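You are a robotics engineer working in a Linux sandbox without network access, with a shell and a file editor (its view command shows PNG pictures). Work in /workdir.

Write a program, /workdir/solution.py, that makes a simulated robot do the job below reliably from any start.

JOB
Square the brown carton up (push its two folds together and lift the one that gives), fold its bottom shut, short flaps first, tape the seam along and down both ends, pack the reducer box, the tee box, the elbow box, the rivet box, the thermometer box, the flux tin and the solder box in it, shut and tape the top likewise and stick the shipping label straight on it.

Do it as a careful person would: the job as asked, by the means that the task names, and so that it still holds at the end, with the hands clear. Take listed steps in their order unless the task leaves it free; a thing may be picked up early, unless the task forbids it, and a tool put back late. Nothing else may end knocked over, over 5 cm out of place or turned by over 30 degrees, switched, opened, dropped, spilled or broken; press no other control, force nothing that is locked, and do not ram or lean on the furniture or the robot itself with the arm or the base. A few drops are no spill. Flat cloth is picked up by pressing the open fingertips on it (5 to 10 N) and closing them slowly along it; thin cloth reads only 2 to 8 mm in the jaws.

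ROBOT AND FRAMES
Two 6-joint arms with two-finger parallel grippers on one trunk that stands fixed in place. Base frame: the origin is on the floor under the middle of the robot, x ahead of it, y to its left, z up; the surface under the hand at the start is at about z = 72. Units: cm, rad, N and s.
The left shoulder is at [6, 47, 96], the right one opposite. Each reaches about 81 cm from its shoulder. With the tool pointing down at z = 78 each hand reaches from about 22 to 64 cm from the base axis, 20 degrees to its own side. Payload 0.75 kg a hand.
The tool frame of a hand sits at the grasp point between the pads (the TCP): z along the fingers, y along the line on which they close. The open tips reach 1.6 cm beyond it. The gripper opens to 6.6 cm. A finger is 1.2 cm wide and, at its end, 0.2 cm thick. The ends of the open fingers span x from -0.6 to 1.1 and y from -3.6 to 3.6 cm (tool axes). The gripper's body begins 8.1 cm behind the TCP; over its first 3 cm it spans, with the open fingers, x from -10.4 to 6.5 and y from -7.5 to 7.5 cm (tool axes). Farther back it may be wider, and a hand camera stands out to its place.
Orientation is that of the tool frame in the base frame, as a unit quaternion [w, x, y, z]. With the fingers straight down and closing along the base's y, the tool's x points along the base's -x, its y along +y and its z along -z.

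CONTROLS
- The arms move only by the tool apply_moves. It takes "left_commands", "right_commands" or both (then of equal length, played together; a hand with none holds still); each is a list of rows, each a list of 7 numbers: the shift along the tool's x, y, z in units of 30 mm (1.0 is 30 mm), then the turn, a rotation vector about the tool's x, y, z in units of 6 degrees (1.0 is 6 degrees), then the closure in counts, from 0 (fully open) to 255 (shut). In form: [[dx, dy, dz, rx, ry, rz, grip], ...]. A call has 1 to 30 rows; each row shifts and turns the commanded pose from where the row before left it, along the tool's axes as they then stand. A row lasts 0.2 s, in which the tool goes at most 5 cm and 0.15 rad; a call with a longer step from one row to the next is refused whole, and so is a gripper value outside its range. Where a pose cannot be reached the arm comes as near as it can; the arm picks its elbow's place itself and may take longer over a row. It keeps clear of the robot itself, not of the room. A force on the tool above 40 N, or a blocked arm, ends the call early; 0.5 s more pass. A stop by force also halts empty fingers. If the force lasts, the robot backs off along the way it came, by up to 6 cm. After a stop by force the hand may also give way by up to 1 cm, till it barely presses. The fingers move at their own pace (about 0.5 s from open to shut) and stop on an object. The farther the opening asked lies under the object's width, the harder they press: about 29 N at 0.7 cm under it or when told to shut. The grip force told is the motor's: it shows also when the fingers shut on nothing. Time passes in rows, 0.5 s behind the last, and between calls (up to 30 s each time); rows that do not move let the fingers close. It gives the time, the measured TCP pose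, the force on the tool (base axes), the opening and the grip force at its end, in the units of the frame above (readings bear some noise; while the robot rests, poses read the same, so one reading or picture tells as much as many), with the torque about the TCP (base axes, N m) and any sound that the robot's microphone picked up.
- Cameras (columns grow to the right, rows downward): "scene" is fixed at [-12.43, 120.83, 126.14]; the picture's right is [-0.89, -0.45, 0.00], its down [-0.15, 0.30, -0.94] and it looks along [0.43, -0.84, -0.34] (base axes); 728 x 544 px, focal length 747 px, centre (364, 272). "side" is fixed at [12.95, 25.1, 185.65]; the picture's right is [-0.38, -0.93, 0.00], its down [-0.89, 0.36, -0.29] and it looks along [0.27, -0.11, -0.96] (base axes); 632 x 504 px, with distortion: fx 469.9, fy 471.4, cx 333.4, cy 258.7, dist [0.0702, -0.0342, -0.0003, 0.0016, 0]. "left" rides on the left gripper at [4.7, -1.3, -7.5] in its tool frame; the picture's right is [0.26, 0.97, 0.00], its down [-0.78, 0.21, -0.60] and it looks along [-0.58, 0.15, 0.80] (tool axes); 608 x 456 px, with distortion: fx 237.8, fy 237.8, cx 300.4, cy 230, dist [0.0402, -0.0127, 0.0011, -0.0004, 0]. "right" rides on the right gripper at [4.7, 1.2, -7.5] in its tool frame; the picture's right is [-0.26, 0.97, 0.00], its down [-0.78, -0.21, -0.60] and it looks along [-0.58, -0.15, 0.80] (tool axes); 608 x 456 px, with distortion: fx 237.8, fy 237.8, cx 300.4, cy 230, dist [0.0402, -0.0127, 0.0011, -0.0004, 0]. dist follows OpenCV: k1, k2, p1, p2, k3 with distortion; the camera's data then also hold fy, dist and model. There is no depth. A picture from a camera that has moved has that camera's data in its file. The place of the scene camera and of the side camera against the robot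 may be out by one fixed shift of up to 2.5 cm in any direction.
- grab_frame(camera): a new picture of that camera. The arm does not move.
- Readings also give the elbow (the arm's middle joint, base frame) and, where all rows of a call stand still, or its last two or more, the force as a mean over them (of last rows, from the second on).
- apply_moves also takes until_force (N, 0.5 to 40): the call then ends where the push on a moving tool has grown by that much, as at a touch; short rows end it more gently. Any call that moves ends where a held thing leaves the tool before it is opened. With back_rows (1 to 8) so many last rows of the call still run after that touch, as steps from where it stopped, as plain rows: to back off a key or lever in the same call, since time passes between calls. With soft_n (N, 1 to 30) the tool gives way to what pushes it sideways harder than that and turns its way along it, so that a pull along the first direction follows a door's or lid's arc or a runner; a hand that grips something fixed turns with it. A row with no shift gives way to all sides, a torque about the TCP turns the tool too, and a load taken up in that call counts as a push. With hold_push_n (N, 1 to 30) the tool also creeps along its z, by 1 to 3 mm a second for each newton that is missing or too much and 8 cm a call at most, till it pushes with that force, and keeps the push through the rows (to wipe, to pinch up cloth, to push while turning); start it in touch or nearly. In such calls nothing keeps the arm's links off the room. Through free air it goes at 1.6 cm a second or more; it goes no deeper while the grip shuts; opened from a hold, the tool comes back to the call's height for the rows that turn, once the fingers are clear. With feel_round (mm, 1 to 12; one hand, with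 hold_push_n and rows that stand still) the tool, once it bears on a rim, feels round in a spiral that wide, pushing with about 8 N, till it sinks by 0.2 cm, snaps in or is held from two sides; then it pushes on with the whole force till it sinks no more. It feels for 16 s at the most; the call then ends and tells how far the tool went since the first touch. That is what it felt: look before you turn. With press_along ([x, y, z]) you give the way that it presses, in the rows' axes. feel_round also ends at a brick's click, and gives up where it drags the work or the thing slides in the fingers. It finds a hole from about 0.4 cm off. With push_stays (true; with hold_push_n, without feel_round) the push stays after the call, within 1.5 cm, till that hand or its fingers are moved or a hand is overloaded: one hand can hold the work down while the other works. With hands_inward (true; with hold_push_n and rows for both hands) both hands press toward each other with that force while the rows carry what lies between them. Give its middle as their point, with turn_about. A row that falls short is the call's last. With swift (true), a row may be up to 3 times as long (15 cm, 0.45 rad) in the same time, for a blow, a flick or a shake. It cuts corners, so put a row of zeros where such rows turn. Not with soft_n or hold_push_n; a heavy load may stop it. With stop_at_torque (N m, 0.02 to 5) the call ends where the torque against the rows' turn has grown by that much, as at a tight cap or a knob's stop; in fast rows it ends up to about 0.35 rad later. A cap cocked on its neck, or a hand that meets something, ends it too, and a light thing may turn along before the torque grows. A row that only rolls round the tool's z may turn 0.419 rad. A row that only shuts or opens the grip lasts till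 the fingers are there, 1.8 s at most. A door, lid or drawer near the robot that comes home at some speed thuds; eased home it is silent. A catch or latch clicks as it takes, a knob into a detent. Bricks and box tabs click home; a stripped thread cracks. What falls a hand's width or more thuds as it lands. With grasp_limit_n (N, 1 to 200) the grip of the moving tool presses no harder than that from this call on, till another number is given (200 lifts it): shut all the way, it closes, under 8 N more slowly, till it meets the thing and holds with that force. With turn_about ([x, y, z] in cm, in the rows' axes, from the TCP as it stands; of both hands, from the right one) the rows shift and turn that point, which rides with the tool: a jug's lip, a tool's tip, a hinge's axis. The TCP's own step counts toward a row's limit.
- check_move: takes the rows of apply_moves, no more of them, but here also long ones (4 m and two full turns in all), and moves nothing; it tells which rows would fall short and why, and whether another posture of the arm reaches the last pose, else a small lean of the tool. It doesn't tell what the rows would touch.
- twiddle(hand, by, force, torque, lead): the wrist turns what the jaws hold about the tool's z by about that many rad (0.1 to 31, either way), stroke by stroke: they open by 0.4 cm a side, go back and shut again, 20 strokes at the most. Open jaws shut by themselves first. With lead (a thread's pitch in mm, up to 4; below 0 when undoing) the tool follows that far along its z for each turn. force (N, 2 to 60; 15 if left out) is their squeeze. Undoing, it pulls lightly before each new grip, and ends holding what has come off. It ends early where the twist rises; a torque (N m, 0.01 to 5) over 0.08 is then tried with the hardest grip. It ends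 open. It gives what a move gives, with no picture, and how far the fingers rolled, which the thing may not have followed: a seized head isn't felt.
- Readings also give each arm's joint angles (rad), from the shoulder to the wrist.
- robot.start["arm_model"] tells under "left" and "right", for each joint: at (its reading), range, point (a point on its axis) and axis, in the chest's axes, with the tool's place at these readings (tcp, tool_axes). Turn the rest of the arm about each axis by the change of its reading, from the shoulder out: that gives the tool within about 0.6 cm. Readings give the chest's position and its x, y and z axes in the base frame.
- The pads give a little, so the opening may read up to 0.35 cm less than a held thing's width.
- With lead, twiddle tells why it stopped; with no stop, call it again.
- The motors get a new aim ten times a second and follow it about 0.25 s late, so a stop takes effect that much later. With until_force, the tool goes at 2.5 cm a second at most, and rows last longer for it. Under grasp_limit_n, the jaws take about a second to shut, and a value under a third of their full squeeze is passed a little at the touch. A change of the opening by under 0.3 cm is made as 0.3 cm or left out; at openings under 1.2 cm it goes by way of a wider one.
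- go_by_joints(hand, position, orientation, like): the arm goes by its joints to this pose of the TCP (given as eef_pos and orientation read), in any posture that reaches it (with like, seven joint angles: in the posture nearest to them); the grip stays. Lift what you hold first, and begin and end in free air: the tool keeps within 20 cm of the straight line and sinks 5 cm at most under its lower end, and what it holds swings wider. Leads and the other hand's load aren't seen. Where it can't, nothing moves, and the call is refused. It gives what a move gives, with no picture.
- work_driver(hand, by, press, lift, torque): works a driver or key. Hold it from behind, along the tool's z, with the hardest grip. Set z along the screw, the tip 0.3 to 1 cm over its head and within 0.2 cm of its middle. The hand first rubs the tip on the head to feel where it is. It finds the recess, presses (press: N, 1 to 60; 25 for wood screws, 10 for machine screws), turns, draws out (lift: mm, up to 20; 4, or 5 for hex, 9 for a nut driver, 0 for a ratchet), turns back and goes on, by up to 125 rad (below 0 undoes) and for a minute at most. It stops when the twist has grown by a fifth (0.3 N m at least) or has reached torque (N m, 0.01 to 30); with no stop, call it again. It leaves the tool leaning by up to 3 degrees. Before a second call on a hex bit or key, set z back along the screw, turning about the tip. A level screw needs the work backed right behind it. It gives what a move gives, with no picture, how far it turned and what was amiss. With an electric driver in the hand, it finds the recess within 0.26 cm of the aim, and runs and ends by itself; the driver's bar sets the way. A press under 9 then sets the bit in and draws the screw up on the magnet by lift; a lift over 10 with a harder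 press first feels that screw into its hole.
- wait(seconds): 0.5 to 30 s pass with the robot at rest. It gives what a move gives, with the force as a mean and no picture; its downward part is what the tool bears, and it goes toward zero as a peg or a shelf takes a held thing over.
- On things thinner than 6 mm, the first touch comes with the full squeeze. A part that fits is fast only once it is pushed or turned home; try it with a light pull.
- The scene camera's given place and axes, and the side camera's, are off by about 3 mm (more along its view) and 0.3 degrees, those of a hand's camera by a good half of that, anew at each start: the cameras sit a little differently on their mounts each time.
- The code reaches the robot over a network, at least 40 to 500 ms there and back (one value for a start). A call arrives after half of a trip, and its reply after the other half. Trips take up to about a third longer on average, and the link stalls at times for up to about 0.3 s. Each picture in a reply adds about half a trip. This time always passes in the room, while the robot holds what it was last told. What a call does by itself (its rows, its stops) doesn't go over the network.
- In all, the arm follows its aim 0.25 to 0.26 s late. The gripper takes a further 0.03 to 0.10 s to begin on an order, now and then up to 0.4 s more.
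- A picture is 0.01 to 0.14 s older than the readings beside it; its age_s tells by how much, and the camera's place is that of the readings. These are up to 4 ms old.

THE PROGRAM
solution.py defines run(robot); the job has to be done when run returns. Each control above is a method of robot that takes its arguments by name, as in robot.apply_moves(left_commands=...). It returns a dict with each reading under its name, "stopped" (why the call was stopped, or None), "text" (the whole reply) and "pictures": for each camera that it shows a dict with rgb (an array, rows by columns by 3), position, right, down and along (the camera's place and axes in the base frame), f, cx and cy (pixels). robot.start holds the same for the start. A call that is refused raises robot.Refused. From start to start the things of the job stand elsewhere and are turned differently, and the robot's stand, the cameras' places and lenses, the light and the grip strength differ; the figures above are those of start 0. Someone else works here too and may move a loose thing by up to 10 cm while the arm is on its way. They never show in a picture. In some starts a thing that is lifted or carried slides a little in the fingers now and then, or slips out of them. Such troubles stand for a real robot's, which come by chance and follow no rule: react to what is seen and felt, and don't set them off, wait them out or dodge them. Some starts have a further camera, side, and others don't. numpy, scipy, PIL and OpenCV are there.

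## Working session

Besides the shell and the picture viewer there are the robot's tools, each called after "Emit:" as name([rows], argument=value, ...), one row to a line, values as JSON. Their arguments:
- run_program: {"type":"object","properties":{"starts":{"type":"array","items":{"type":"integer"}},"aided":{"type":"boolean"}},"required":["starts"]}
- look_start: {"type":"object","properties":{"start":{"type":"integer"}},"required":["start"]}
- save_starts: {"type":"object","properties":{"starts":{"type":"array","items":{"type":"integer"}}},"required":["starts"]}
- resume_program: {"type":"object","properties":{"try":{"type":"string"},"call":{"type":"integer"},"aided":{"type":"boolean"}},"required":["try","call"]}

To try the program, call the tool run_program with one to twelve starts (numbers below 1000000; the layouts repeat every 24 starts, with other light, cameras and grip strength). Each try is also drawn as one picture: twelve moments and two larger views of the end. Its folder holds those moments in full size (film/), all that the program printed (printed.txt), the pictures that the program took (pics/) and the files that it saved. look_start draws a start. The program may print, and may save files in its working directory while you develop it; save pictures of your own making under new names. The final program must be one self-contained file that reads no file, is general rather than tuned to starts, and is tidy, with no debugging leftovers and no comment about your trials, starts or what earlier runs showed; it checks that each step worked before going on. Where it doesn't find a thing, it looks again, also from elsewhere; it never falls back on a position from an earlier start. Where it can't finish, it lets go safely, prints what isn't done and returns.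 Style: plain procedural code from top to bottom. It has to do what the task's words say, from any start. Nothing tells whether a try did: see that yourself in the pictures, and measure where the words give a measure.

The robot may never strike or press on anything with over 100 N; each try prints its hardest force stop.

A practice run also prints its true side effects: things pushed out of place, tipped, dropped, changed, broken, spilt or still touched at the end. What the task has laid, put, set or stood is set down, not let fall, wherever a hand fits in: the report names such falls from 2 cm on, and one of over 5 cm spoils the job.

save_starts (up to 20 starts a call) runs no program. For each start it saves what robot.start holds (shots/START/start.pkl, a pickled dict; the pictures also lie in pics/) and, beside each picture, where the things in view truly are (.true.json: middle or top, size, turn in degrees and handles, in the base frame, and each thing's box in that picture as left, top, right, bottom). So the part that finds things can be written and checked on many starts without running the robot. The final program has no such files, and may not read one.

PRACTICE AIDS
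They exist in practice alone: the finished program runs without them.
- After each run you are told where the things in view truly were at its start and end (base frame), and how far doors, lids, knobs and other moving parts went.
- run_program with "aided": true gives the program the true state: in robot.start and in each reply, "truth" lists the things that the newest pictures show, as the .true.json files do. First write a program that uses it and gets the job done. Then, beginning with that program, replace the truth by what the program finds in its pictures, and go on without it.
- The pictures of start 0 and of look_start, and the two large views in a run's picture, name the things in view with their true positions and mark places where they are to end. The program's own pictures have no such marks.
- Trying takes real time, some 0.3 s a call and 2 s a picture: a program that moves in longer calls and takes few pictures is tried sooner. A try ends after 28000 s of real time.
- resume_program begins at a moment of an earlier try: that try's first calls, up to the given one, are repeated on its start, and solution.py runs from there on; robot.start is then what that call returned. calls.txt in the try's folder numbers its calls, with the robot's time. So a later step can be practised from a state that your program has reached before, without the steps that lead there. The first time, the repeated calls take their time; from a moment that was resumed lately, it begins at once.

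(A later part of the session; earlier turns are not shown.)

Emit:
run_program(starts=[42,43,45,46])

```text
start 42: the program ran to its end; ended at 910 s after 441 calls; force stops 0; side effects: none; picture: runs/092_start42/film.png
truly, at the start (base frame, cm): brown carton middle [40.9, 8.8, 72.2], turned -79.0 degrees; reducer box middle [58.4, 41.7, 75.2], turned -103.0 degrees; brown carton inside top [36.5, 8.0, 80.8], turned -79.0 degrees; tee box middle [55.7, 31.7, 74.8], turned -108.0 degrees; elbow box middle [50.9, 43.8, 74.6], turned -104.0 degrees; rivet box middle [48.2, 33.7, 74.5], turned -101.0 degrees; thermometer box middle [43.3, 45.8, 74.7], turned -107.0 degrees; flux tin middle [40.6, 35.7, 74.6], turned -105.0 degrees; solder box middle [35.8, 47.8, 75.0], turned -102.0 degrees; shipping label middle [55.5, -41.5, 80.7], turned -74.0 degrees; brown carton front bottom flap middle [31.7, 7.0, 72.2], turned to 0.0 degrees (shut 90.0, open 0.0); brown carton left bottom flap middle [31.4, 10.6, 72.9], turned to 0.0 degrees (shut 90.0, open 0.0); brown carton back bottom flap middle [34.9, -9.6, 73.2], turned to 0.0 degrees (shut 90.0, open 0.0); brown carton left wall middle [40.2, 12.3, 72.9], turned to 2.0 degrees (shut 90.0, open 0.0); brown carton back wall middle [44.1, -7.8, 73.2], turned to 178.0 degrees (shut 90.0, open 0.0); order board middle [45.8, 39.7, 72.6], turned -105.0 degrees
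truly, at the end (base frame, cm): brown carton middle [44.0, 9.3, 77.2], turned -33.0 degrees; shipping label middle [36.5, -1.7, 82.5], turned 58.0 degrees; order board middle [45.8, 39.7, 72.6], turned -105.0 degrees; red tape gun middle [44.0, -29.4, 76.1], turned 17.0 degrees; tape board middle [46.8, -36.7, 72.6], turned -74.0 degrees; label feeder middle [58.0, -40.7, 76.9], turned -74.0 degrees; brown carton left top flap middle [32.7, 6.3, 81.9], turned to 90.0 degrees (shut 90.0, open 0.0); brown carton left wall middle [29.1, 8.6, 77.2], turned to 89.3 degrees (shut 90.0, open 0.0); brown carton front top flap middle [41.6, 5.7, 82.3], turned to 90.2 degrees (shut 90.0, open 0.0)
truly, parts that move: brown carton front bottom flap turns from 90 (shut) to 0 (open) degrees: 0 at the start, -1.6 to 90.3 on the way, 90 at the end; brown carton left bottom flap turns from 90 (shut) to 0 (open) degrees: 0 at the start, 0 to 107.4 on the way, 89.7 at the end; brown carton back bottom flap turns from 90 (shut) to 0 (open) degrees: 0 at the start, -4.1 to 90.3 on the way, 90 at the end; brown carton left wall turns from 90 (shut) to 0 (open) degrees: 2 at the start, 2 to 89.3 on the way, 89.3 at the end; brown carton back wall turns from 90 (shut) to 0 (open) degrees: 178 at the start, 90.7 to 178 on the way, 90.7 at the end; brown carton left top flap turns from 90 (shut) to 0 (open) degrees: 0 at the start, -0.3 to 108.3 on the way, 90 at the end; brown carton right bottom flap turns from 90 (shut) to 0 (open) degrees: -0 at the start, -0 to 105.9 on the way, 89.7 at the end; brown carton right wall turns from 90 (shut) to 0 (open) degrees: 2 at the start, 2 to 89.3 on the way, 89.3 at the end
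The label lies 1 degrees off the carton's edges.
The carton is packed, taped and labelled.

start 43: the program ran to its end; ended at 879 s after 459 calls; force stops 0; side effects: none; picture: runs/092_start43/film.png
truly, at the start (base frame, cm): brown carton middle [46.0, 13.7, 72.2], turned -96.0 degrees; reducer box middle [60.0, 34.0, 75.2], turned 175.0 degrees; brown carton inside top [41.5, 14.1, 80.8], turned -96.0 degrees; tee box middle [49.7, 35.2, 74.8], turned 170.0 degrees; elbow box middle [60.9, 41.7, 74.6], turned 174.0 degrees; rivet box middle [50.6, 43.0, 74.5], turned 177.0 degrees; thermometer box middle [61.8, 49.5, 74.7], turned 171.0 degrees; flux tin middle [51.5, 50.7, 74.6], turned 173.0 degrees; solder box middle [62.7, 57.2, 75.0], turned 176.0 degrees; shipping label middle [56.6, -37.8, 80.7], turned -97.0 degrees; brown carton back bottom flap middle [35.0, -2.3, 73.2], turned to 0.0 degrees (shut 90.0, open 0.0); brown carton right bottom flap middle [35.0, -5.9, 72.5], turned to -0.0 degrees (shut 90.0, open 0.0); brown carton front bottom flap middle [36.6, 14.6, 72.2], turned to 0.0 degrees (shut 90.0, open 0.0); brown carton back wall middle [44.3, -3.2, 73.2], turned to 178.0 degrees (shut 90.0, open 0.0); brown carton left bottom flap middle [37.3, 18.0, 72.9], turned to 0.0 degrees (shut 90.0, open 0.0); brown carton left wall middle [46.3, 17.2, 72.9], turned to 2.0 degrees (shut 90.0, open 0.0)
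truly, at the end (base frame, cm): brown carton middle [43.7, 9.2, 77.2], turned -33.0 degrees; shipping label middle [37.8, -1.0, 82.5], turned 55.0 degrees; tape board middle [50.4, -30.0, 72.6], turned -97.0 degrees; order board middle [56.2, 46.2, 72.6], turned 173.0 degrees; label feeder middle [59.2, -38.1, 76.9], turned -96.0 degrees; brown carton left top flap middle [32.6, 6.3, 81.9], turned to 89.9 degrees (shut 90.0, open 0.0); brown carton left wall middle [28.9, 8.6, 77.2], turned to 88.7 degrees (shut 90.0, open 0.0); brown carton front top flap middle [41.4, 5.6, 82.3], turned to 90.1 degrees (shut 90.0, open 0.0); red tape gun middle [52.0, -20.2, 76.1], turned -2.0 degrees
truly, parts that move: brown carton back bottom flap turns from 90 (shut) to 0 (open) degrees: 0 at the start, -4.6 to 90.3 on the way, 90 at the end; brown carton right bottom flap turns from 90 (shut) to 0 (open) degrees: -0 at the start, -0 to 106.1 on the way, 89.7 at the end; brown carton front bottom flap turns from 90 (shut) to 0 (open) degrees: 0 at the start, -1.6 to 90.3 on the way, 90 at the end; brown carton back wall turns from 90 (shut) to 0 (open) degrees: 178 at the start, 89.1 to 178 on the way, 91.3 at the end; brown carton left bottom flap turns from 90 (shut) to 0 (open) degrees: 0 at the start, 0 to 107.1 on the way, 89.7 at the end; brown carton left wall turns from 90 (shut) to 0 (open) degrees: 2 at the start, 2 to 90.9 on the way, 88.7 at the end; brown carton left top flap turns from 90 (shut) to 0 (open) degrees: 0 at the start, -0.4 to 105.7 on the way, 89.9 at the end; brown carton front top flap turns from 90 (shut) to 0 (open) degrees: 0 at the start, -27.8 to 90.3 on the way, 90.1 at the end
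The label lies 2 degrees off the carton's edges.
The carton is packed, taped and labelled.

start 45: the program ran to its end; ended at 920 s after 446 calls; force stops 0; side effects: none; picture: runs/092_start45/film.png
truly, at the start (base frame, cm): brown carton middle [38.4, -1.0, 72.2], turned -96.0 degrees; reducer box middle [32.4, 43.7, 75.2], turned 33.0 degrees; brown carton inside top [34.0, -0.5, 80.8], turned -96.0 degrees; tee box middle [41.3, 49.1, 74.8], turned 28.0 degrees; elbow box middle [36.4, 37.0, 74.6], turned 32.0 degrees; rivet box middle [45.3, 42.4, 74.5], turned 35.0 degrees; thermometer box middle [40.5, 30.4, 74.7], turned 29.0 degrees; flux tin middle [49.4, 35.8, 74.6], turned 31.0 degrees; solder box middle [44.5, 23.7, 75.0], turned 34.0 degrees; shipping label middle [56.3, -50.5, 80.7], turned -71.0 degrees; brown carton left wall middle [38.8, 2.5, 72.9], turned to 2.0 degrees (shut 90.0, open 0.0); brown carton left bottom flap middle [29.8, 3.5, 72.9], turned to 0.0 degrees (shut 90.0, open 0.0); brown carton front bottom flap middle [29.1, 0.0, 72.2], turned to 0.0 degrees (shut 90.0, open 0.0); order board middle [42.9, 36.4, 72.6], turned 31.0 degrees; brown carton left top flap middle [47.7, 1.5, 72.9], turned to 0.0 degrees (shut 90.0, open 0.0); brown carton back wall middle [36.5, -17.9, 73.2], turned to 178.0 degrees (shut 90.0, open 0.0)
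truly, at the end (base frame, cm): brown carton middle [43.8, 9.2, 77.2], turned -33.0 degrees; shipping label middle [38.1, -2.2, 82.5], turned 57.0 degrees; order board middle [42.9, 36.4, 72.6], turned 31.0 degrees; red tape gun middle [47.7, -38.3, 76.1], turned 16.0 degrees; tape board middle [47.4, -46.2, 72.6], turned -71.0 degrees; label feeder middle [58.7, -49.7, 76.9], turned -71.0 degrees; brown carton left top flap middle [32.6, 6.3, 81.9], turned to 89.9 degrees (shut 90.0, open 0.0); brown carton left wall middle [28.9, 8.6, 77.2], turned to 88.9 degrees (shut 90.0, open 0.0); brown carton front top flap middle [41.4, 5.6, 82.3], turned to 90.2 degrees (shut 90.0, open 0.0)
truly, parts that move: brown carton left wall turns from 90 (shut) to 0 (open) degrees: 2 at the start, 2 to 89.3 on the way, 88.9 at the end; brown carton left bottom flap turns from 90 (shut) to 0 (open) degrees: 0 at the start, 0 to 107.5 on the way, 89.7 at the end; brown carton front bottom flap turns from 90 (shut) to 0 (open) degrees: 0 at the start, -1.5 to 90.3 on the way, 90 at the end; brown carton left top flap turns from 90 (shut) to 0 (open) degrees: 0 at the start, -0.3 to 106.9 on the way, 89.9 at the end; brown carton back wall turns from 90 (shut) to 0 (open) degrees: 178 at the start, 90.7 to 178 on the way, 91.1 at the end; brown carton back top flap turns from 90 (shut) to 0 (open) degrees: 0 at the start, -22 to 90.3 on the way, 90.2 at the end; brown carton back bottom flap turns from 90 (shut) to 0 (open) degrees: 0 at the start, -2.2 to 90.3 on the way, 90 at the end; brown carton right bottom flap turns from 90 (shut) to 0 (open) degrees: -0 at the start, -0 to 106 on the way, 89.7 at the end
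The label lies 0 degrees off the carton's edges.
The carton is packed, taped and labelled.

start 46: the program ran to its end; ended at 996 s after 529 calls; force stops 3, the hardest at 45 N; side effects: none; picture: runs/092_start46/film.png
truly, at the start (base frame, cm): brown carton middle [48.0, 5.2, 72.2], turned -126.0 degrees; reducer box middle [39.0, 27.8, 75.2], turned 129.0 degrees; brown carton inside top [44.4, 7.8, 80.8], turned -126.0 degrees; tee box middle [32.7, 36.1, 74.8], turned 124.0 degrees; elbow box middle [45.2, 32.5, 74.6], turned 128.0 degrees; rivet box middle [38.9, 40.8, 74.5], turned 131.0 degrees; thermometer box middle [51.4, 37.2, 74.7], turned 125.0 degrees; flux tin middle [45.1, 45.5, 74.6], turned 127.0 degrees; solder box middle [57.6, 42.0, 75.0], turned 130.0 degrees; shipping label middle [54.4, -49.3, 80.7], turned -84.0 degrees; brown carton back bottom flap middle [30.4, -2.9, 73.2], turned to 0.0 degrees (shut 90.0, open 0.0); brown carton right bottom flap middle [28.6, -6.0, 72.5], turned to -0.0 degrees (shut 90.0, open 0.0); brown carton back wall middle [37.9, -8.5, 73.2], turned to 178.0 degrees (shut 90.0, open 0.0); brown carton front bottom flap middle [40.5, 10.8, 72.2], turned to 0.0 degrees (shut 90.0, open 0.0); brown carton left bottom flap middle [42.9, 13.3, 72.9], turned to 0.0 degrees (shut 90.0, open 0.0); brown carton back top flap middle [45.5, -14.1, 73.2], turned to 0.0 degrees (shut 90.0, open 0.0)
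truly, at the end (base frame, cm): brown carton middle [44.0, 9.3, 77.2], turned -33.0 degrees; shipping label middle [38.3, -2.6, 82.5], turned 57.0 degrees; order board middle [45.1, 39.0, 72.6], turned 127.0 degrees; red tape gun middle [47.5, -35.2, 76.1], turned 4.0 degrees; tape board middle [46.7, -43.1, 72.6], turned -84.0 degrees; label feeder middle [57.0, -49.0, 76.9], turned -84.0 degrees; brown carton left top flap middle [32.9, 6.3, 81.9], turned to 89.9 degrees (shut 90.0, open 0.0); brown carton left wall middle [29.2, 8.5, 77.2], turned to 88.2 degrees (shut 90.0, open 0.0); brown carton front top flap middle [41.6, 5.7, 82.3], turned to 90.1 degrees (shut 90.0, open 0.0)
truly, parts that move: brown carton back bottom flap turns from 90 (shut) to 0 (open) degrees: 0 at the start, -3.8 to 90.3 on the way, 90 at the end; brown carton right bottom flap turns from 90 (shut) to 0 (open) degrees: -0 at the start, -0 to 107.7 on the way, 89.7 at the end; brown carton back wall turns from 90 (shut) to 0 (open) degrees: 178 at the start, 91.6 to 178 on the way, 91.8 at the end; brown carton front bottom flap turns from 90 (shut) to 0 (open) degrees: 0 at the start, -1.4 to 90.3 on the way, 90 at the end; brown carton left bottom flap turns from 90 (shut) to 0 (open) degrees: 0 at the start, -1.2 to 105.6 on the way, 89.7 at the end; brown carton back top flap turns from 90 (shut) to 0 (open) degrees: 0 at the start, -24.2 to 90.3 on the way, 90.2 at the end; brown carton right top flap turns from 90 (shut) to 0 (open) degrees: -0 at the start, -0 to 111.5 on the way, 89.9 at the end; brown carton right wall turns from 90 (shut) to 0 (open) degrees: 2 at the start, 2 to 90.7 on the way, 88.2 at the end
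Trying to square the carton up: stopped in row 9 (left hand): the force on the tool passed its limit at 45 N (the readings are from after the stop); the commanded pose is now the measured one
Trying to square the carton up: stopped in row 9 (right hand): the force on the tool passed its limit at 40 N (the readings are from after the stop); the commanded pose is now the measured one
Trying to square the carton up: stopped in row 10 (left hand): the force on the tool passed its limit at 40 N (the readings are from after the stop); the commanded pose is now the measured one
The label lies 0 degrees off the carton's edges.
The carton is packed, taped and labelled.
```

```bash
cd /workdir && for s in 42 43 45 46; do echo "== $s"; cat runs/092_start$s/printed.txt | head -20; grep -n -i "trouble\|again\|retry" runs/092_start$s/log.txt | head -20; done; sed -n 1,140p runs/092_start46/log.txt | cut -c1-220
```

```text
== 42
The label lies 1 degrees off the carton's edges.
The carton is packed, taped and labelled.
== 43
The label lies 2 degrees off the carton's edges.
The carton is packed, taped and labelled.
== 45
The label lies 0 degrees off the carton's edges.
The carton is packed, taped and labelled.
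== 46
Trying to square the carton up: stopped in row 9 (left hand): the force on the tool passed its limit at 45 N (the readings are from after the stop); the commanded pose is now the measured one
Trying to square the carton up: stopped in row 9 (right hand): the force on the tool passed its limit at 40 N (the readings are from after the stop); the commanded pose is now the measured one
Trying to square the carton up: stopped in row 10 (left hand): the force on the tool passed its limit at 40 N (the readings are from after the stop); the commanded pose is now the measured one
The label lies 0 degrees off the carton's edges.
The carton is packed, taped and labelled.
75:TROUBLE square the carton up stopped in row 9 (left hand): the force on the tool passed its limit at 45 N (the readings are from after the stop); the commanded pose is now the measured one clock: 78.2 left_eef_pos: [40.04, 10.56, 75.48] left_orientation: [0.254, 0.647, 0.665, -0.273] left_wrist_force: [-0.5, 0.7, 2.3] left_wrist_torque: [-0.09, 0.12, -0.03] left_opening: 0.04 left_grasp_force: 1.1 left_joint angles: [0.583, 0.717, 0.0, 1.824, 1.395, 0.637, -2.161] left_elbow: [26.19,
88:TROUBLE square the carton up stopped in row 9 (right hand): the force on the tool passed its limit at 40 N (the readings are from after the stop); the commanded pose is now the measured one clock: 102.5 left_eef_pos: [44.28, 8.01, 75.08] left_orientation: [0.059, 0.325, 0.944, -0.01] left_wrist_force: [6.9, -6.7, -5.1] left_wrist_torque: [-0.12, -0.12, -0.05] left_opening: 0.0 left_grasp_force: 20.9 left_joint angles: [0.808, 0.874, 0.0, 1.25, -0.047, 0.904, 0.171] left_elbow: [24.5, 2
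119:TROUBLE square the carton up stopped in row 10 (left hand): the force on the tool passed its limit at 40 N (the readings are from after the stop); the commanded pose is now the measured one clock: 146.8 left_eef_pos: [35.96, 11.92, 75.03] left_orientation: [0.168, 0.685, 0.678, -0.209] left_wrist_force: [0.1, 1.2, -0.4] left_wrist_torque: [-0.06, 0.02, 0.05] left_opening: 0.0 left_grasp_force: 0.1 left_joint angles: [0.674, 0.634, 0.0, 1.894, 1.016, 0.541, -1.782] left_elbow: [23.6, 32
CHECKPOINT 0 look over the table call 0 cpu 0
[1 2] survey:1164 l p[37.7 13.8 106 ] d[-0.3 -0.2 0 ] a0 F[-6 6 -4] o6.60 r p[38.2 -14.3 106.1] d[0.2 -0.3 0.1] a1 F[2 1 -3] o6.60
[5 5] survey:1164 l p[28 32 102] d[-0 0 0] a0 F[3 -2 2] o6.60 r p[28 -32.1 102.1] d[0 -0.1 0.1] a1 F[3 1 2] o6.60
[8 7] survey:1164 l p[48 22.1 99.3] d[0 0.1 0.3] a0 F[-7 3 -2] o6.60 r p[47.9 -22.1 99.2] d[-0.1 -0.1 0.2] a1 F[-9 -3 -3] o6.60
[11 12] survey:1164 l p[32.9 16 96.8] d[-0.1 -0 -0.2] a1 F[4 -6 1] o6.60 r p[32.9 -16 97.1] d[-0.1 0 0.1] a1 F[4 7 0] o6.60
[14 15] survey:1164 l p[50 38.2 104.1] d[-0 0.2 0.1] a0 F[-7 -1 -2] o6.60 r p[49.9 -38.4 103.9] d[-0.1 -0.4 -0.1] a1 F[-8 1 -2] o6.60
[17 19] survey:1164 l p[41.9 43.9 99.9] d[-0.1 -0.1 -0.1] a0 F[7 -1 1] o6.60 r p[41.9 -44 99.7] d[-0.1 0 -0.3] a1 F[7 1 1] o6.60
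found carton [42 -1.5 -126 ] 0.55
found order board [44 39 126] 0.56
found tape board [46 -42.5 -85 ] 0.41
calibrated 0.42 [43.6 -1.9 -126.3 45.8 39 127.3 47.1 -43.3 -83.9] [0.7 -0.7 1.1 -0.1 -3.3 -0.3] [1 -0.1 0.7 -2.1 -2.2 -0.1] [1.1 -0.6 0.7]
found gun [45.9 -34.3 6.4] 0.69 0.73
found label [54.9 -49.4 5.7] 0.87 0.7
found reducer box (7.2, 4.6, 4.0) [39.6 27.7 129.2] 0.79 0.93
found reducer box (7.2, 4.6, 4.0) [39.3 26 215.6] 0.79 0.44
found reducer box (7.2, 4.6, 4.0) [38.2 29.4 130 ] 0.23 0.43
found reducer box (7.2, 4.6, 4.0) [35.9 30.5 212.8] 0.23 0.26
found reducer box (7.2, 4.6, 4.0) [40.9 26.1 128 ] 0.21 0.47
found reducer box (7.2, 4.6, 4.0) [42.6 26.1 213.2] 0.21 0.19
found tee box (7.0, 4.4, 3.2) [33.3 36 124 ] 0.79 1.04
found tee box (7.0, 4.4, 3.2) [31.5 36.4 214 ] 0.79 0.61
found tee box (7.0, 4.4, 3.2) [35.2 33.4 126 ] 0.22 0.44
found tee box (7.0, 4.4, 3.2) [34.6 32.2 222.4] 0.22 0.26
found tee box (7.0, 4.4, 3.2) [32.1 37.9 123.2] 0.21 0.49
found tee box (7.0, 4.4, 3.2) [30.6 37.9 210 ] 0.21 0.3
found elbow box (6.6, 4.2, 2.8) [45.8 32.4 128.4] 0.14 0.66
found elbow box (6.6, 4.2, 2.8) [44.1 32.7 217.2] 0.14 0.38
found rivet box (5.2, 3.6, 2.6) [39.5 40.7 131.2] 0.75 1.31
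found rivet box (5.2, 3.6, 2.6) [38.4 40.8 222 ] 0.75 0.79
found thermometer box (7.4, 4.4, 3.0) [52 37.1 125.2] 0.88 1.24
found thermometer box (7.4, 4.4, 3.0) [51.4 35.4 214 ] 0.88 0.46
found thermometer box (7.4, 4.4, 3.0) [50.8 38.9 124.4] 0.26 0.57
found thermometer box (7.4, 4.4, 3.0) [49.1 38.9 208 ] 0.26 0.29
found thermometer box (7.4, 4.4, 3.0) [53.4 35.1 124.8] 0.25 0.6
found thermometer box (7.4, 4.4, 3.0) [52.4 34 216.4] 0.25 0.33
found flux tin (4.4, 4.4, 2.8) [45.7 45.4 42 ] 0.65 0.8
found solder box (4.8, 4.4, 3.6) [58.2 41.8 129.6] 0.53 1.02
found solder box (4.8, 4.4, 3.6) [58.2 41.9 218.4] 0.53 0.86
found solder box (4.8, 4.4, 3.6) [42.6 28.9 130.4] 0.21 0.33
found solder box (4.8, 4.4, 3.6) [41.4 30.7 214.4] 0.21 0.28
found solder box (4.8, 4.4, 3.6) [55.8 39.6 38.8] 0.17 0.47
found solder box (4.8, 4.4, 3.6) [55.7 39.6 128.8] 0.17 0.55
[20] THINGS missing ['elbow box']
CHECKPOINT 1 square the carton up call 17 cpu 17
squaring [43.6 -1.9 -126.3] [6.7 7 7.5] best [40 -6.4 -90 ] -0.06
[21 40] drag_flat_carton:1347 l p[52.3 10.1 82.5] d[-0 -0.2 0.3] a1 F[-7 5 2] o0.00
[22 42] drag_flat_carton:1347 r p[34.3 -14.1 83.2] d[-0.2 0.1 0.3] a0 F[0 1 2] o0.00
[23 44] drag_flat_carton:1348 l p[52.4 10.6 76.7] d[0.1 0.3 -0.1] a0 F[1 -1 1] o0.00 r p[34.4 -14 77.5] d[-0.1 0.2 0.2] a1 F[1 2 2] o0.00
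[24 50] drag_flat_carton:1349 l p[39.9 8.9 79.8] d[0.1 0.2 -0.4] a1 F[0 0 -4] o0.00 r p[39.8 -21.7 80.5] d[-0 -0.1 -0.3] a1 F[-1 -2 -4] o0.00
[25 53] place_flat_carton:1361 l p[36.1 16.1 81 ] d[0.1 0.1 -0.2] a1 F[4 -3 -4] o0.00
[26 56] place_flat_carton:1362 r p[37.7 -25.3 83 ] d[-0.1 -0 -0.3] a1 F[6 4 -3] o6.58
found carton [40.5 -6 -93 ] 0.5
found order board [45.5 39 126 ] 0.5
found tape board [47.5 -43 -85 ] 0.35
[27] THINGS missing ['elbow box']
squaring [40.2 -7.2 -92.9] [0.1 0.8 5.7] best [41 -6.7 -90 ] -0.06
[28 58] square_up:1400 l p[37.6 15.4 78.9] d[0.2 0.1 0.2] a0 F[-4 2 3] o0.00 r p[37 -25.9 79.7] d[0 0.1 0.1] a1 F[1 2 2] o6.58
[29 59] square_up:1401 l p[37.6 15.4 75.8] d[0.2 0.1 0.1] a0 F[-3 2 2] o0.00 r p[37 -25.8 76.6] d[-0 0.1 -0 ] a0 F[1 -0 2] o6.58
[30 60] square_up:1402 l p[37.3 15.3 75.6] d[-0.1 0 -0.1] a0 F[1 0 2] o0.00
[31 62] square_up:1403 l p[37.4 15.2 74.1] d[0.1 -0.1 0.4] a1 F[-12 12 23] o0.00 r p[36.8 -26 74.7] d[-0.3 -0.1 0.1] a1 F[-8 -6 16] o6.46
felt {'left': 0.3, 'right': 0.16521106451760942}
[32 63] square_up:1406 l p[37.5 15.2 74.2] d[0.1 -0.1 0.2] a1 F[3 1 4] o0.00 r p[36.8 -26.1 74.7] d[-0.3 -0.1 -0 ] a1 F[-3 -2 1] o6.54
[33 64] square_up:1407 l p[37.4 15.2 74.1] d[0.1 -0.1 0.1] a1 F[2 -1 2] o0.00 r p[37.1 -24.4 74.7] d[0 0.1 -0 ] a0 F[-3 -3 1] o6.58
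[34 66] lift:1393 l p[37.4 15 74.2] d[-0 -0.3 0.2] a1 F[2 10 0] o0.00 r p[37 -24.2 74.7] d[-0.1 0.6 0 ] a1 F[4 -5 -4] o6.60
overshoot (2, 12, 0) 0.9
[35 69] lift:1393 l p[37.4 14.6 74.4] d[-0 -0.7 0.4] a2 F[2 12 1] o0.00 r p[36.5 -23.9 76.7] d[-0.6 0.6 -0.1] a3 F[0 -12 -4] o6.60
overshoot (9, 16, -1) 1.2
[37 72] lift:1393 l p[37.4 14.6 74.4] d[0 -0.7 0.4] a2 F[1 14 4] o0.00 r p[36.8 -23.8 78.5] d[-0.4 0.4 -0.1] a3 F[0 -14 -4] o6.60
overshoot (15, 16, -1) 1.0
[39 73] lift:1393 l p[37.4 14.6 74.5] d[0 -0.7 0.5] a1 F[1 15 1] o0.00 r p[36.5 -23.6 80 ] d[-0.7 -0.1 -0.5] a2 F[-2 -15 -4] o6.60
overshoot (22, 16, 3) 0.6
[40 76] lift:1393 l p[38.5 12.7 75 ] d[1.3 1 0.5] a2 F[-6 18 14] o0.00 r p[36.8 -22.6 86.5] d[-0.4 -0.6 -0.6] a2 F[-1 -11 -3] o6.60
overshoot (50, 7, 4) -1.6
[41 78] lift:1393 l p[40.1 10.9 75.2] d[3.1 3 0.6] a5 F[-0 1 2] o0.04 r p[38.6 -23.6 89.5] d[1 -8.1 -1.6] a5 F[4 3 -0] o6.60 STOP row 9 (left hand): the force on the tool passed its limit at 45 N (the readings are from a
TROUBLE square the carton up stopped in row 9 (left hand): the force on the tool passed its limit at 45 N (the readings are from after the stop); the commanded pose is now the measured one clock: 78.2 left_eef_pos: [40.0
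[44 80] stand_back:2343 r p[38.5 -23.5 89.4] d[-0.1 0 -0.1] a0 F[4 3 -2] o6.58
[45 81] stand_back:2345 r p[36.8 -23 99.4] d[-0.3 -0.1 0.1] a0 F[1 -0 -3] o6.58
[46 84] park:1152 r p[29.7 -41.9 103 ] d[-0.3 0.1 0 ] a1 F[4 0 2] o6.58
[47 85] stand_back:2343 l p[40.1 11 75 ] d[-0.1 0.1 -0.1] a1 F[2 -2 -2] o2.50
[48 87] stand_back:2345 l p[39.8 15.8 83.3] d[-0.2 0.2 -0.1] a1 F[5 -3 -4] o2.50
[49 91] park:1152 l p[29.6 42 103 ] d[-0.4 0 -0 ] a1 F[3 -1 1] o2.50
TUBE 18 [43.2 -0.5 84.5] [0.78, 0.85, 0.64, 0.43] None
squaring [42.4 -8.9 -95.5] [7.8 9 10.9] best [40 -6.4 -90 ] -0.06
[51 97] drag_flat_carton:1347 l p[43.3 6 86.7] d[-0.3 -0.2 -0.3] a1 F[-5 6 -0] o0.00
[52 99] drag_flat_carton:1347 r p[40.5 -23.9 87.8] d[-0.3 0.1 0.2] a1 F[-4 -3 0] o0.00
[53 100] drag_flat_carton:1348 l p[43.8 6.4 81.3] d[0.2 0.2 -0.2] a1 F[1 -0 2] o0.00 r p[40.7 -23.9 82.1] d[0 0.2 0 ] a0 F[1 1 2] o0.00
[54 102] drag_flat_carton:1349 l p[44.3 7.1 75.3] d[4.5 -1.7 -8.7] a1 F[7 -7 -5] o0.00 r p[40.9 -23.1 77.1] d[1.1 -1.5 -7.6] a2 F[1 -0 -5] o0.00 STOP row 9 (right hand): the force on the tool passed its limit at 40 N (th
TROUBLE square the carton up stopped in row 9 (right hand): the force on the tool passed its limit at 40 N (the readings are from after the stop); the commanded pose is now the measured one clock: 102.5 left_eef_pos: [44
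[57 104] stand_back:2343 r p[40.9 -23 77.4] d[0 0.1 0.3] a0 F[2 2 -4] o2.50
[58 106] stand_back:2345 r p[39.9 -23.9 87.6] d[0.1 0.1 0.7] a1 F[-0 -1 -4] o2.50
[59 108] park:1152 r p[29.8 -42.1 103.4] d[-0.2 -0.1 0.4] a1 F[4 1 2] o2.50
[60 109] stand_back:2343 l p[44.3 7.3 75.6] d[0 0.2 0.2] a0 F[2 -1 -3] o2.50
[61 110] stand_back:2345 l p[43.4 7.7 86.3] d[0.1 -0 1.1] a0 F[0 -0 -3] o2.50
[62 114] park:1152 l p[29.8 42.3 103.7] d[-0.2 0.3 0.7] a1 F[4 -1 1] o2.50
TUBE 2 [43.4 0.8 86.5] [0.85, 0.66, 0.59, 0.49] None
squaring [42.9 -7.7 -93.5] [4.9 5.9 5.5] best [41 -6.7 -90 ] -0.07
[64 120] drag_flat_carton:1347 l p[42.8 6.9 83.1] d[-0.8 -0.5 0.8] a1 F[-5 5 2] o0.00
[65 122] drag_flat_carton:1347 r p[41.7 -22.6 83.4] d[-0.1 0.2 0.5] a1 F[-5 -3 1] o0.00
[66 123] drag_flat_carton:1348 l p[43.5 7.5 77 ] d[-0.1 0 0.3] a1 F[1 -1 2] o0.00 r p[41.7 -22.5 77.6] d[-0.1 0.3 0.2] a1 F[1 2 2] o0.00
[67 127] drag_flat_carton:1349 l p[40.9 8.5 80 ] d[0.1 -0 -0.2] a0 F[-0 -0 -5] o0.00 r p[40.8 -22 80.6] d[0 -0.1 -0.2] a0 F[-0 -0 -4] o0.00
[68 130] place_flat_carton:1361 l p[37.1 15.7 81.1] d[0.1 -0 -0.1] a0 F[4 -4 -4] o0.00
[69 133] place_flat_carton:1362 r p[38.8 -25.6 83 ] d[0.1 -0 -0.2] a1 F[5 4 -3] o6.60
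found carton [41.5 -6 -90 ] 0.5
found order board [45.5 39 126 ] 0.5
found tape board [47 -43 -85] 0.38
[70] THINGS missing ['elbow box']
squaring [41.2 -7.7 -90.5] [0.2 0.5 2.9] best [41 -6.7 -90 ] -0.07
[71 136] square_up:1400 l p[37.6 14.8 79.2] d[0.1 0.1 0.5] a0 F[-3 3 2] o0.00 r p[39 -26.5 79.8] d[0.2 0 0.3] a0 F[1 -0 2] o6.60
[72 136] square_up:1401 l p[37.5 14.9 75.9] d[0.1 0.2 0.2] a0 F[-2 2 2] o0.00 r p[39 -26.7 76.7] d[0.1 -0.2 0.1] a1 F[1 1 2] o6.60
[73 137] square_up:1402 l p[37.3 14.6 75.6] d[-0.1 -0.1 -0.1] a0 F[-4 3 2] o0.00 r p[38.9 -26.2 76.6] d[0.1 0.3 0 ] a0 F[-4 -2 1] o6.60
[74 138] square_up:1402 r p[38.6 -26.6 76.4] d[-0.3 -0.1 -0.2] a1 F[2 0 1] o6.60
[75 140] square_up:1403 l p[37.5 14.5 74.3] d[0.1 -0.2 0.6] a0 F[-11 10 25] o0.00 r p[38.8 -26.7 74.7] d[0 -0.2 0.1] a0 F[-5 -4 10] o6.52
felt {'left': 0.3, 'right': 0.14032898884935036}
[76 141] square_up:1406 l p[37.5 14.5 74.4] d[0.1 -0.3 0.4] a0 F[-3 -0 4] o0.00 r p[38.8 -26.7 74.7] d[-0.1 -0.2 -0.1] a1 F[0 -1 -1] o6.60
[77 142] square_up:1407 l p[37.5 14.5 74.4] d[0.1 -0.2 0.4] a0 F[-2 1 4] o0.00 r p[39 -25.3 74.7] d[0.2 -0.3 -0.1] a0 F[-4 -4 2] o6.60
[78 144] lift:1393 l p[37.3 14 74.5] d[-0.2 -0.7 0.5] a1 F[1 8 2] o0.00 r p[38.6 -24.7 74.7] d[-0.2 0.6 -0.1] a1 F[4 -5 -3] o6.60
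overshoot (2, 12, 0) 1.3
[79 147] lift:1393 l p[36.2 12.1 74.9] d[-1.3 -2.6 0.9] a2 F[0 1 -0] o0.00 r p[37.7 -22.5 77 ] d[-1.1 2.6 0.2] a3 F[2 0 1] o6.60 STOP row 10 (left hand): the force on the tool passed its limit at 40 N (the readings are f
TROUBLE square the carton up stopped in row 10 (left hand): the force on the tool passed its limit at 40 N (the readings are from after the stop); the commanded pose is now the measured one clock: 146.8 left_eef_pos: [35
[82 148] stand_back:2343 r p[37.7 -22.5 77 ] d[-0 -0 -0] a0 F[-1 -1 -2] o6.60
[83 150] stand_back:2345 r p[35.8 -22.6 86.6] d[-0.1 -0.2 -0.1] a1 F[-0 -0 -5] o6.60
[84 153] park:1152 r p[29.9 -42.1 102.9] d[-0.1 -0.1 -0.1] a0 F[4 1 2] o6.60
[85 154] stand_back:2343 l p[36.3 12.1 75 ] d[0.1 -0 0 ] a0 F[0 -0 -1] o2.50
[86 155] stand_back:2345 l p[36.1 15.8 83.8] d[-0.2 0.2 -0.2] a0 F[5 -2 -3] o2.50
[87 159] park:1152 l p[29.8 42.2 102.8] d[-0.2 0.2 -0.2] a1 F[4 0 1] o2.50
TUBE 2 [40.7 5 89.5] [0.77, 0.64, 0.6, 0.43] None
squaring [40.7 -3.5 -90.5] [4 6.3 6.6] best [41 -6.5 -90 ] -0.07
[89 165] drag_flat_carton:1347 l p[40.2 11 82.5] d[-0.3 -0.7 0.3] a1 F[-5 5 1] o0.00
[90 168] drag_flat_carton:1347 r p[40 -18.5 83 ] d[-0.3 0.2 0.1] a0 F[-4 -3 1] o0.00
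[91 169] drag_flat_carton:1348 l p[40.3 11.5 76.8] d[-0.3 -0.2 -0 ] a0 F[1 -1 2] o0.00 r p[40.2 -18.6 77.5] d[-0.1 0.1 0.1] a0 F[0 1 2] o0.00
[92 173] drag_flat_carton:1349 l p[40.8 8.9 79.9] d[0 0.2 -0.4] a1 F[-0 -0 -4] o0.00 r p[41 -21.9 80.5] d[0.2 -0.2 -0.4] a0 F[-0 -0 -5] o0.00
[93 176] place_flat_carton:1361 l p[37 16 81] d[-0 0.1 -0.2] a0 F[5 -3 -4] o0.00
[94 179] place_flat_carton:1362 r p[38.8 -25.6 83 ] d[0 -0.2 -0.2] a1 F[5 4 -2] o6.60
found carton [41 -7 -90] 0.49
found order board [45.5 39 126 ] 0.52
found tape board [47 -43 -85] 0.36
[95] THINGS missing ['elbow box']
squaring [41.2 -7.4 -91.2] [0.1 0.6 4.6] best [40 -6.4 -90 ] -0.06
[96 182] square_up:1400 l p[37.7 14.9 78.9] d[0.1 -0.2 0.2] a0 F[-4 3 2] o0.00 r p[38.7 -26.1 79.7] d[0.2 0.1 0.1] a1 F[-0 -0 2] o6.60
[97 182] square_up:1401 l p[37.8 14.9 76 ] d[0.1 -0.2 0.3] a0 F[-4 3 3] o0.00 r p[38.6 -26.1 76.7] d[0.1 0.1 0.1] a0 F[2 1 2] o6.60
```

```bash
cd /workdir && sed -n 1,330p dev/src/70_carton.py
```

```text
# ---------------------------------------------------------------- squaring the carton up

FLAT_HEIGHT, LANDING = 1.3, -0.6
FOLD_TILT = 28  # puts the upper corner of a fingertip that stands on the table on the fold's upper layer


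def at_left_fold(pose, line, inward, height, tilt=FOLD_TILT, force=NO_FORCE):
    """The left hand's aim at the flat carton's left fold, on a line along it; the force is in the carton's axes."""
    point = inward - 20.5, line, TABLE + 1.2 * sin(FOLD_TILT) + height
    return corner_at(placed(point, pose), leaning(pose[2], tilt), 0, turn(Z, pose[2]) @ force)


def at_right_fold(pose, line, inward, height, force=NO_FORCE):
    """The open right hand with one fingertip hooked over the right fold, and the other at a height over the carton.

    While the carton is nearly flat, the hook leans over the fold, since a push on its upper layer opens it best.
    """
    lean = np.interp(height, (7, 13), (3, 0))
    R = turn(Y, -lean) @ turn(X, 14) @ turn(Z, -35) @ leaning(180, 0, 90)
    hook = vec(21.05 - inward, line + 0.3, TABLE + height - 0.8 + 0.07 * lean)
    return tips_at(placed(hook + OPEN / 2 * R[:, 1], pose), turn(Z, pose[2]) @ R, OPEN, turn(Z, pose[2]) @ force)


def waist_lever(poses, line):
    """The longer of the levers with which a push between the folds works on the arms' first joints."""
    across = np.column_stack([-sin(poses[:, 2]), cos(poses[:, 2])])
    return np.max([((poses[:, :2] - shoulder[:2]) * across).sum(1) + line for shoulder in SHOULDER.values()], 0)


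def squaring_costs(poses, line):
    """How badly the flat carton lies at each pose for the hands to come down beside its folds."""
    blocks = blocks_of(set(S.things) - {"carton"})
    frames = [(vec(x, y, 0), turn(Z, yaw)) for x, y, yaw in poses]
    outline = block_points((-20.5, -13.6, TABLE + 0.5), (20.5, 13.6, TABLE + 0.6))[::2]
    costs = 3 * np.maximum(0.8 - room(outline, frames, blocks), 0) ** 2
    for hand, aim in zip(HANDS, (at_left_fold(0 * Z, line, LANDING, 0), at_right_fold(0 * Z, line, LANDING, FLAT_HEIGHT))):
        points = aim.p + hand_points(hand, aim.opening) @ aim.R.T
        free = room(points[points[:, 2] < TABLE + 9], frames, blocks)
        costs += 0.6 * np.maximum(1.4 - free, 0) ** 2 + 4 * np.maximum(0.4 - free, 0) ** 2
    x, y, yaw = poses.T
    cramped = np.maximum(39 + 0.2 * (yaw + 90) - x, 0) + 0.5 * np.maximum(y - 8, 0)
    return costs + 0.6 * cramped + 0.3 * np.maximum(waist_lever(poses, line) - 33, 0) + 0.02 * np.abs(x - 41)


def plan_squaring():
    """The best pose for the flat carton, whether it has to be moved there, and the line to push along."""
    pose = S.things["carton"]
    poses = np.vstack([pose, grid(np.arange(39, 48), pose[1] + span(8, 0.5), -90 + span(8, 4))])
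    lines = (-4.0, -3.0, -1.5)
    costs = np.array([squaring_costs(poses, line) + 0.02 * line for line in lines])
    best = poses[costs.min(0).argmin()]
    note("   squaring", pose, costs[:, 0], "best", best, costs.min().round(2))  #D
    return best, costs[:, 0].min() > costs.min() + 0.6, lines[costs[:, 0].argmin()]


def drag_flat_carton(goal):
    """Slides the flat carton to a pose under the fingertips of both hands."""
    start = S.things["carton"]

    def press(hand, share, height, force=0):
        points = [placed((15 * MIRROR[hand], 0, TABLE + 1 + 0.3 * MIRROR[hand] + height), start + s * (goal - start))
                  for s in (share, 0, 1)]
        way = (points[2] - points[1]) / (norm(points[2] - points[1]) + 1) * (0 < share)
        return tips_at(points[0], leaning(40 * MIRROR[hand], 10), 0, force * (0.4 * way - Z))

    sprung = S.sizes["carton"][2]
    for hand in HANDS:
        travel(hand, press(hand, 0, 8 + sprung), press(hand, 0, 0), press(hand, 1, 0))
    move(free=True, **{hand: press(hand, 0, 2.5 + sprung) for hand in HANDS})
    move(step=1, **{hand: [press(hand, 0, 0)] + [press(hand, share, 0, 6) for share in (0, 0.02, 0.5, 1)]
                    + [press(hand, 1, 0.5), press(hand, 1, 6 + sprung)] for hand in HANDS})


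def place_flat_carton():
    """Brings the flat carton to where there is room, and the hands over its folds. Returns the line to push along."""
    goal, must_move, line = plan_squaring()
    drift = np.zeros(3)
    for drags in range(4):
        if must_move:
            drag_flat_carton(goal - drift)
        pose = goal if must_move else S.things["carton"]
        travel("left", at_left_fold(pose, line, LANDING, 7.5), at_left_fold(pose, line, 7, 1, 44))
        travel("right", at_right_fold(pose, line, LANDING, 10 + S.sizes["carton"][2]), at_right_fold(pose, line, 10, 17))
        if S.sizes["carton"][2]:
            check(not see_tube(), "the carton does not lie as it did")
        else:
            see_flat_things()
        drift += np.clip(0.5 * (S.things["carton"] - pose), -0.8, 0.8) * must_move
        goal, must_move, line = plan_squaring()
        if not must_move:
            break
    return line


def square_up():
    """Pushes the two folds together and lifts the right one, till the carton lies as a square tube."""
    line = place_flat_carton()
    pose = S.things["carton"]
    squeeze = min(24 + S.failures, 880 / waist_lever(pose[None], line)[0])

    def lower(height, inward=0, force=0):
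        return dict(left=at_left_fold(pose, line, LANDING, height + high["left"], force=-force * Z),
                    right=at_right_fold(pose, line, LANDING + inward, FLAT_HEIGHT + height + high["right"], -force * Z))

    def lift(*stages):
        """Each stage is the angle of the short walls, the squeeze and the right hand's downward push."""
        ways = {"left": [], "right": []}
        for angle, force, down in stages:
            slide, up = np.interp(angle, (35, 70), (LANDING, 7)), np.interp(angle, (22, 35, 80), (0, 0.3, 1))
            ways["left"].append(at_left_fold(pose, line, slide + up * cos(angle), up + high["left"],
                                             np.interp(angle, (50, 80), (FOLD_TILT, 44)), force * X - Z * (angle < 30)))
            ways["right"].append(at_right_fold(pose, line, 17 * (1 - cos(angle)) - slide, 0.7 + 17 * sin(angle) + high["right"],
                                               -force * X - down * Z))
        move(step=0.8, **ways)
        overshoot = (measured("left").p - aimed("left").p - measured("right").p + aimed("right").p) @ heading(pose[2])
        note("   overshoot", stages[-1], round(overshoot, 1))  #D
        check(overshoot < 2.5, "a finger has slipped off the carton's fold")
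        return overshoot

    sprung, high = S.sizes["carton"][2], dict.fromkeys(HANDS, 0)
    move(free=True, **lower(5 + sprung))
    move(free=True, **lower(2 + sprung))
    settle(*HANDS)
    move(step=0.6, rest=1, **lower(0, force=5))
    high = {hand: np.clip(measured(hand).p[2] - aimed(hand).p[2] + 0.05, -0.4, 0.3) for hand in HANDS}
    note("   felt", high)  #D
    move(**lower(0, force=2))
    move(step=0.3, **lower(0, 1.5, 2))
    lift((2, 6, 1), (2, 12, 0))
    for angle in (9, 15):
        lift((angle, 10 + angle / 3, -1), (angle, squeeze, -1), (angle, squeeze, -1), (angle, 16, -1))
        peek("side")  #D
    lift((22, 16, 3))
    if lift((35, 10, 4), (50, 7, 4)) < -2.6:
        lift((35, 8, 0), (18, 8, 0), (2, 8, 0), (2, 0, 0))
        raise Trouble("the carton does not give")
    lift((65, 5, 5), (80, 4, 7), (90, 3, 12))
    S.stance, S.flaps, S.carton = LYING, [0, 0, 0, 0], vec(*placed((-1.6, 0, 0), pose)[:2], pose[2] + 180)
    del S.things["carton"]
    move(step=1.5, left=[shifted(aimed("left"), out * heading(S.carton[2]) + up * Z) for out, up in ((0.5, 1.5), (2, 10))])
    see_carton()


def on_carton(aim, pose=None):
    """An aim, given in the axes of the carton from the middle of its upper face, in the base frame."""
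    pose = S.carton if pose is None else pose
    top = S.stance.height + (HALF_WIDTH + CARD if S.stance.tilt else HALF_HEIGHT)
    axes = turn(Z, pose[2])
    return Aim(placed(aim.p + top * Z, pose), axes @ aim.R, aim.opening, (aim.push.reshape(2, 3) @ axes.T).ravel())


def crease_force(angle, radius, torque, rest=0):
    """The force that holds a flap at an angle, at a radius from its crease."""
    yielding = (rest + 4.9) / 0.573
    return torque / radius * np.clip((angle - rest) / (yielding - rest), 0, 1) * np.interp(angle, (90, 120), (1, 0.6))


def in_carton(point):
    """A point of the base frame in the axes of the carton."""
    return (point - on_carton(Aim(0 * Z, np.eye(3))).p) @ turn(Z, S.carton[2])


def tips_of(hand):
    """Where a hand's fingertips are, in the axes of the carton."""
    return in_carton(backed(measured(hand), -1.6).p)


def pinning(hand, height, force=0):
    """Fingertips on the upper wall of the lying tube, which they keep from springing flat."""
    point, R, opening = (7 * X, leaning(180, 45), 4) if hand == "left" else (1.5 * Y, leaning(-30, 40), 6)
    return on_carton(tips_at(point + (height + 0.4) * Z, R, opening, force * (0.5 * X - Z)))


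def pin(hand):
    travel(hand, pinning(hand, 4), pinning(hand, 0))
    move(step=1, **{hand: [pinning(hand, 0.3), pinning(hand, 0, 16 if hand == "left" else 22)]})
    check(abs(tips_of(hand)[2]) < 1.5, "the carton does not stand square")


def unpin(hand):
    aim = aimed(hand)
    move(step=1.5, **{hand: [shifted(aim, 0 * Z), shifted(aim, 6 * Z - 2 * MIRROR[hand] * heading(S.carton[2]))]})


def lock_square():
    """Folds one short flap into the tube, which keeps it from springing flat again."""
    hinge = vec(HALF_LENGTH + CARD, HALF_HEIGHT - CARD, -7.7)

    def fold(angle, away=0):
        inward = -X * cos(angle) - Y * sin(angle)
        point = hinge + 6 * (Y * cos(angle) - X * sin(angle)) - away * inward
        return on_carton(tips_at(point, leaning(-180 + 0.38 * angle, 75), 0, inward * crease_force(angle, 6, 27) * (away == 0)))

    for hand, other in (HANDS, HANDS[::-1]):
        pin(hand)
        unpin(other)
    travel("left", fold(-10, 2), fold(0), fold(110))
    see_carton()
    angle = -10
    for _ in range(3):
        move(step=1, left=[fold(a) for a in np.linspace(angle, 110, 9)])
        see_carton(100, 0, 0, 0)
        angle = azimuth_of(tips_of("left") - hinge) % 360 - 90
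        note("   lock angle", round(angle))  #D
        if angle > 96:
            break
    check(88 < angle < 140, "the short flap does not fold in")
    move(step=1.5, left=[fold(a, 0.3) for a in (85, 65, 45, 25)] + [fold(0, 1), fold(-10, 4)])
    unpin("right")


def square_and_lock():
    if not (S.failures and see_tube()):
        square_up()
        lock_square()
        check(see_tube(), "the carton has sprung back")


# ---------------------------------------------------------------- turning the carton

FOR_FOLDING, FOR_TAPING, FOR_PACKING = (39, -1, 90), (39, 2, 150), (37, 5, 90)  # the carton's poses that suit the arms


def push_round(azimuth):
    """Turns the standing carton clockwise on the table, between a fingertip on each end wall."""
    def push(hand, pose, away=0, up=0):
        point = -MIRROR[hand] * vec(HALF_LENGTH + CARD + away, -2.5, 0)
        R = leaning(180, 55) if hand == "left" else leaning(-45, 35, 45)
        return on_carton(corner_at(point + (up - 2.5) * Z, R, 0, -8 * unit(point) * (away == 0)), pose)

    goal = vec(*S.carton[:2], azimuth)
    for hand in HANDS:
        travel(hand, push(hand, S.carton, 2.5, 6), push(hand, S.carton), push(hand, goal))
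    confirm_carton()
    move(step=2.5, free=True, **{hand: push(hand, S.carton, 2) for hand in HANDS})
    move(step=1.2, spin=0.09, **{hand: [push(hand, S.carton, 0.4)] + [push(hand, pose) for pose in np.linspace(S.carton, goal, 6)]
                                 for hand in HANDS})
    move(step=1.5, **{hand: [push(hand, goal, 1.5), push(hand, goal, 2.5, 6)] for hand in HANDS})
    S.carton = (S.carton + goal) / 2
    see_carton()
    check(abs(S.carton[2] - azimuth) < 18, "the carton does not turn")


def carry_round(stance, goal, grips):
    """Squeezes the end walls at these points and turns the carton a quarter turn away from the robot."""
    corners = np.array([o + a * u + b * v for o, u, v in carton_faces(S.stance, S.flaps) for a in (0, 1) for b in (0, 1)])
    corners -= S.stance.height * Z
    slants = {}

    def hold(hand, middle, axes, out=0, force=0, slant=None):
        to_wall, forward = slant or slants[hand]
        inward, pointing = MIRROR[hand] * X, -Y * sin(forward) - Z * cos(forward)
        R = frame(sin(to_wall) * inward + cos(to_wall) * pointing, np.cross(inward, pointing))
        point = vec(0, *grips[hand]) - (HALF_LENGTH + CARD + out) * inward
        return corner_at(middle + axes @ point, axes @ R, 3.8, force * axes @ inward)

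    def standing(up=0):
        return vec(*S.carton[:2], S.stance.height + up), turn(Z, S.carton[2])

    def path():
        half = (S.carton + goal) / 2
        steps = [standing(1.5)]
        for angle in range(0, 91, 15):
            height = TABLE + 2 - (corners @ turn(X, angle).T)[:, 2].min()
            steps.append((vec(*(half + (goal - half) * angle / 90)[:2], height), turn(Z, goal[2]) @ turn(X, angle)))
        return steps + [(vec(*goal[:2], stance.height - 0.1), steps[-1][1])]

    def whole_way(hand, slant=None):
        return [hold(hand, *standing(7), 3.5, slant=slant)] + [hold(hand, *step, slant=slant) for step in path()]

    def merit(hand, slant):
        aims = whole_way(hand, slant)
        free = room(hand_points(hand, 3.8), aims + [shifted(aims[0], -7 * Z)], surroundings()).min()
        return min(ease(hand, aims), 0.3) + 0.1 * min(free, 1.5) - 0.003 * norm(vec(*slant) - (53, 45))

    for hand in HANDS:
        slants[hand] = max(itertools.product((50, 54, 60), (45, 35, 55, 25)), key=partial(merit, hand))
        note("   slant", hand, slants[hand], round(merit(hand, slants[hand]), 2))  #D
        travel(hand, *whole_way(hand))
    confirm_carton()
    move(free=True, **{hand: hold(hand, *standing(), 2) for hand in HANDS})
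    move(step=0.7, **{hand: [hold(hand, *standing(), 0.5), hold(hand, *standing(), 0, 12)] for hand in HANDS})
    move(step=1.7, spin=0.1, **{hand: [hold(hand, *step, 0, 12) for step in path()] for hand in HANDS})
    middle, axes = path()[-1]
    move(step=1, **{hand: hold(hand, middle, axes, 2.5) for hand in HANDS})
    move(**{hand: hold(hand, middle + 9 * Z, axes, 5) for hand in HANDS})
    S.carton = goal


def stand_up():
    """Stands the lying tube on its top flaps."""
    stances = {"plain": (LYING, S.flaps), "open": (BOTTOM_UP, ((40, 68), 0, 0, 0))}
    if S.failures:
        see_stance(stances)
    if S.stance == LYING:
        carry_round(BOTTOM_UP, free_spot(*FOR_FOLDING), {"left": (2, -1), "right": (2, 1)})
        see_stance(stances)
    check(S.stance == BOTTOM_UP, "the carton does not stand up")


def turn_over():
    """Tips the carton onto its side, and on onto its taped bottom."""
    stances = {"taped": (BOTTOM_UP, [90] * 4), "plain": (HALF_TURNED, [0] * 4), "open": (UPRIGHT, [0] * 4)}
    if S.failures:
        see_stance(stances)
    if S.stance == BOTTOM_UP:
        if S.carton[2] > 105:
            push_round(90)
        carry_round(HALF_TURNED, free_spot(43, 2, 90), dict.fromkeys(HANDS, (4.5, -1)))
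        see_stance(stances)
    if S.stance == HALF_TURNED:
        carry_round(UPRIGHT, free_spot(*FOR_PACKING), dict.fromkeys(HANDS, (2.5, 0)))
        see_stance(stances)
    check(S.stance == UPRIGHT, "the carton does not tip over")


# ---------------------------------------------------------------- folding the flaps

def roles():
    """The hand that holds the carton and the one that folds its far flap.

    The tube stays a little out of square, so that flap clears the short ones better at one end. Turned over, the ends swap.
    """
    return HANDS if S.stance == BOTTOM_UP else HANDS[::-1]


def from_side(hand, tilt, roll=0, swing=0):
    """The axes of a hand that leans along the seam from its own end of the carton."""
    return leaning(90 - MIRROR[hand] * (90 + swing), tilt, MIRROR[hand] * roll)
```

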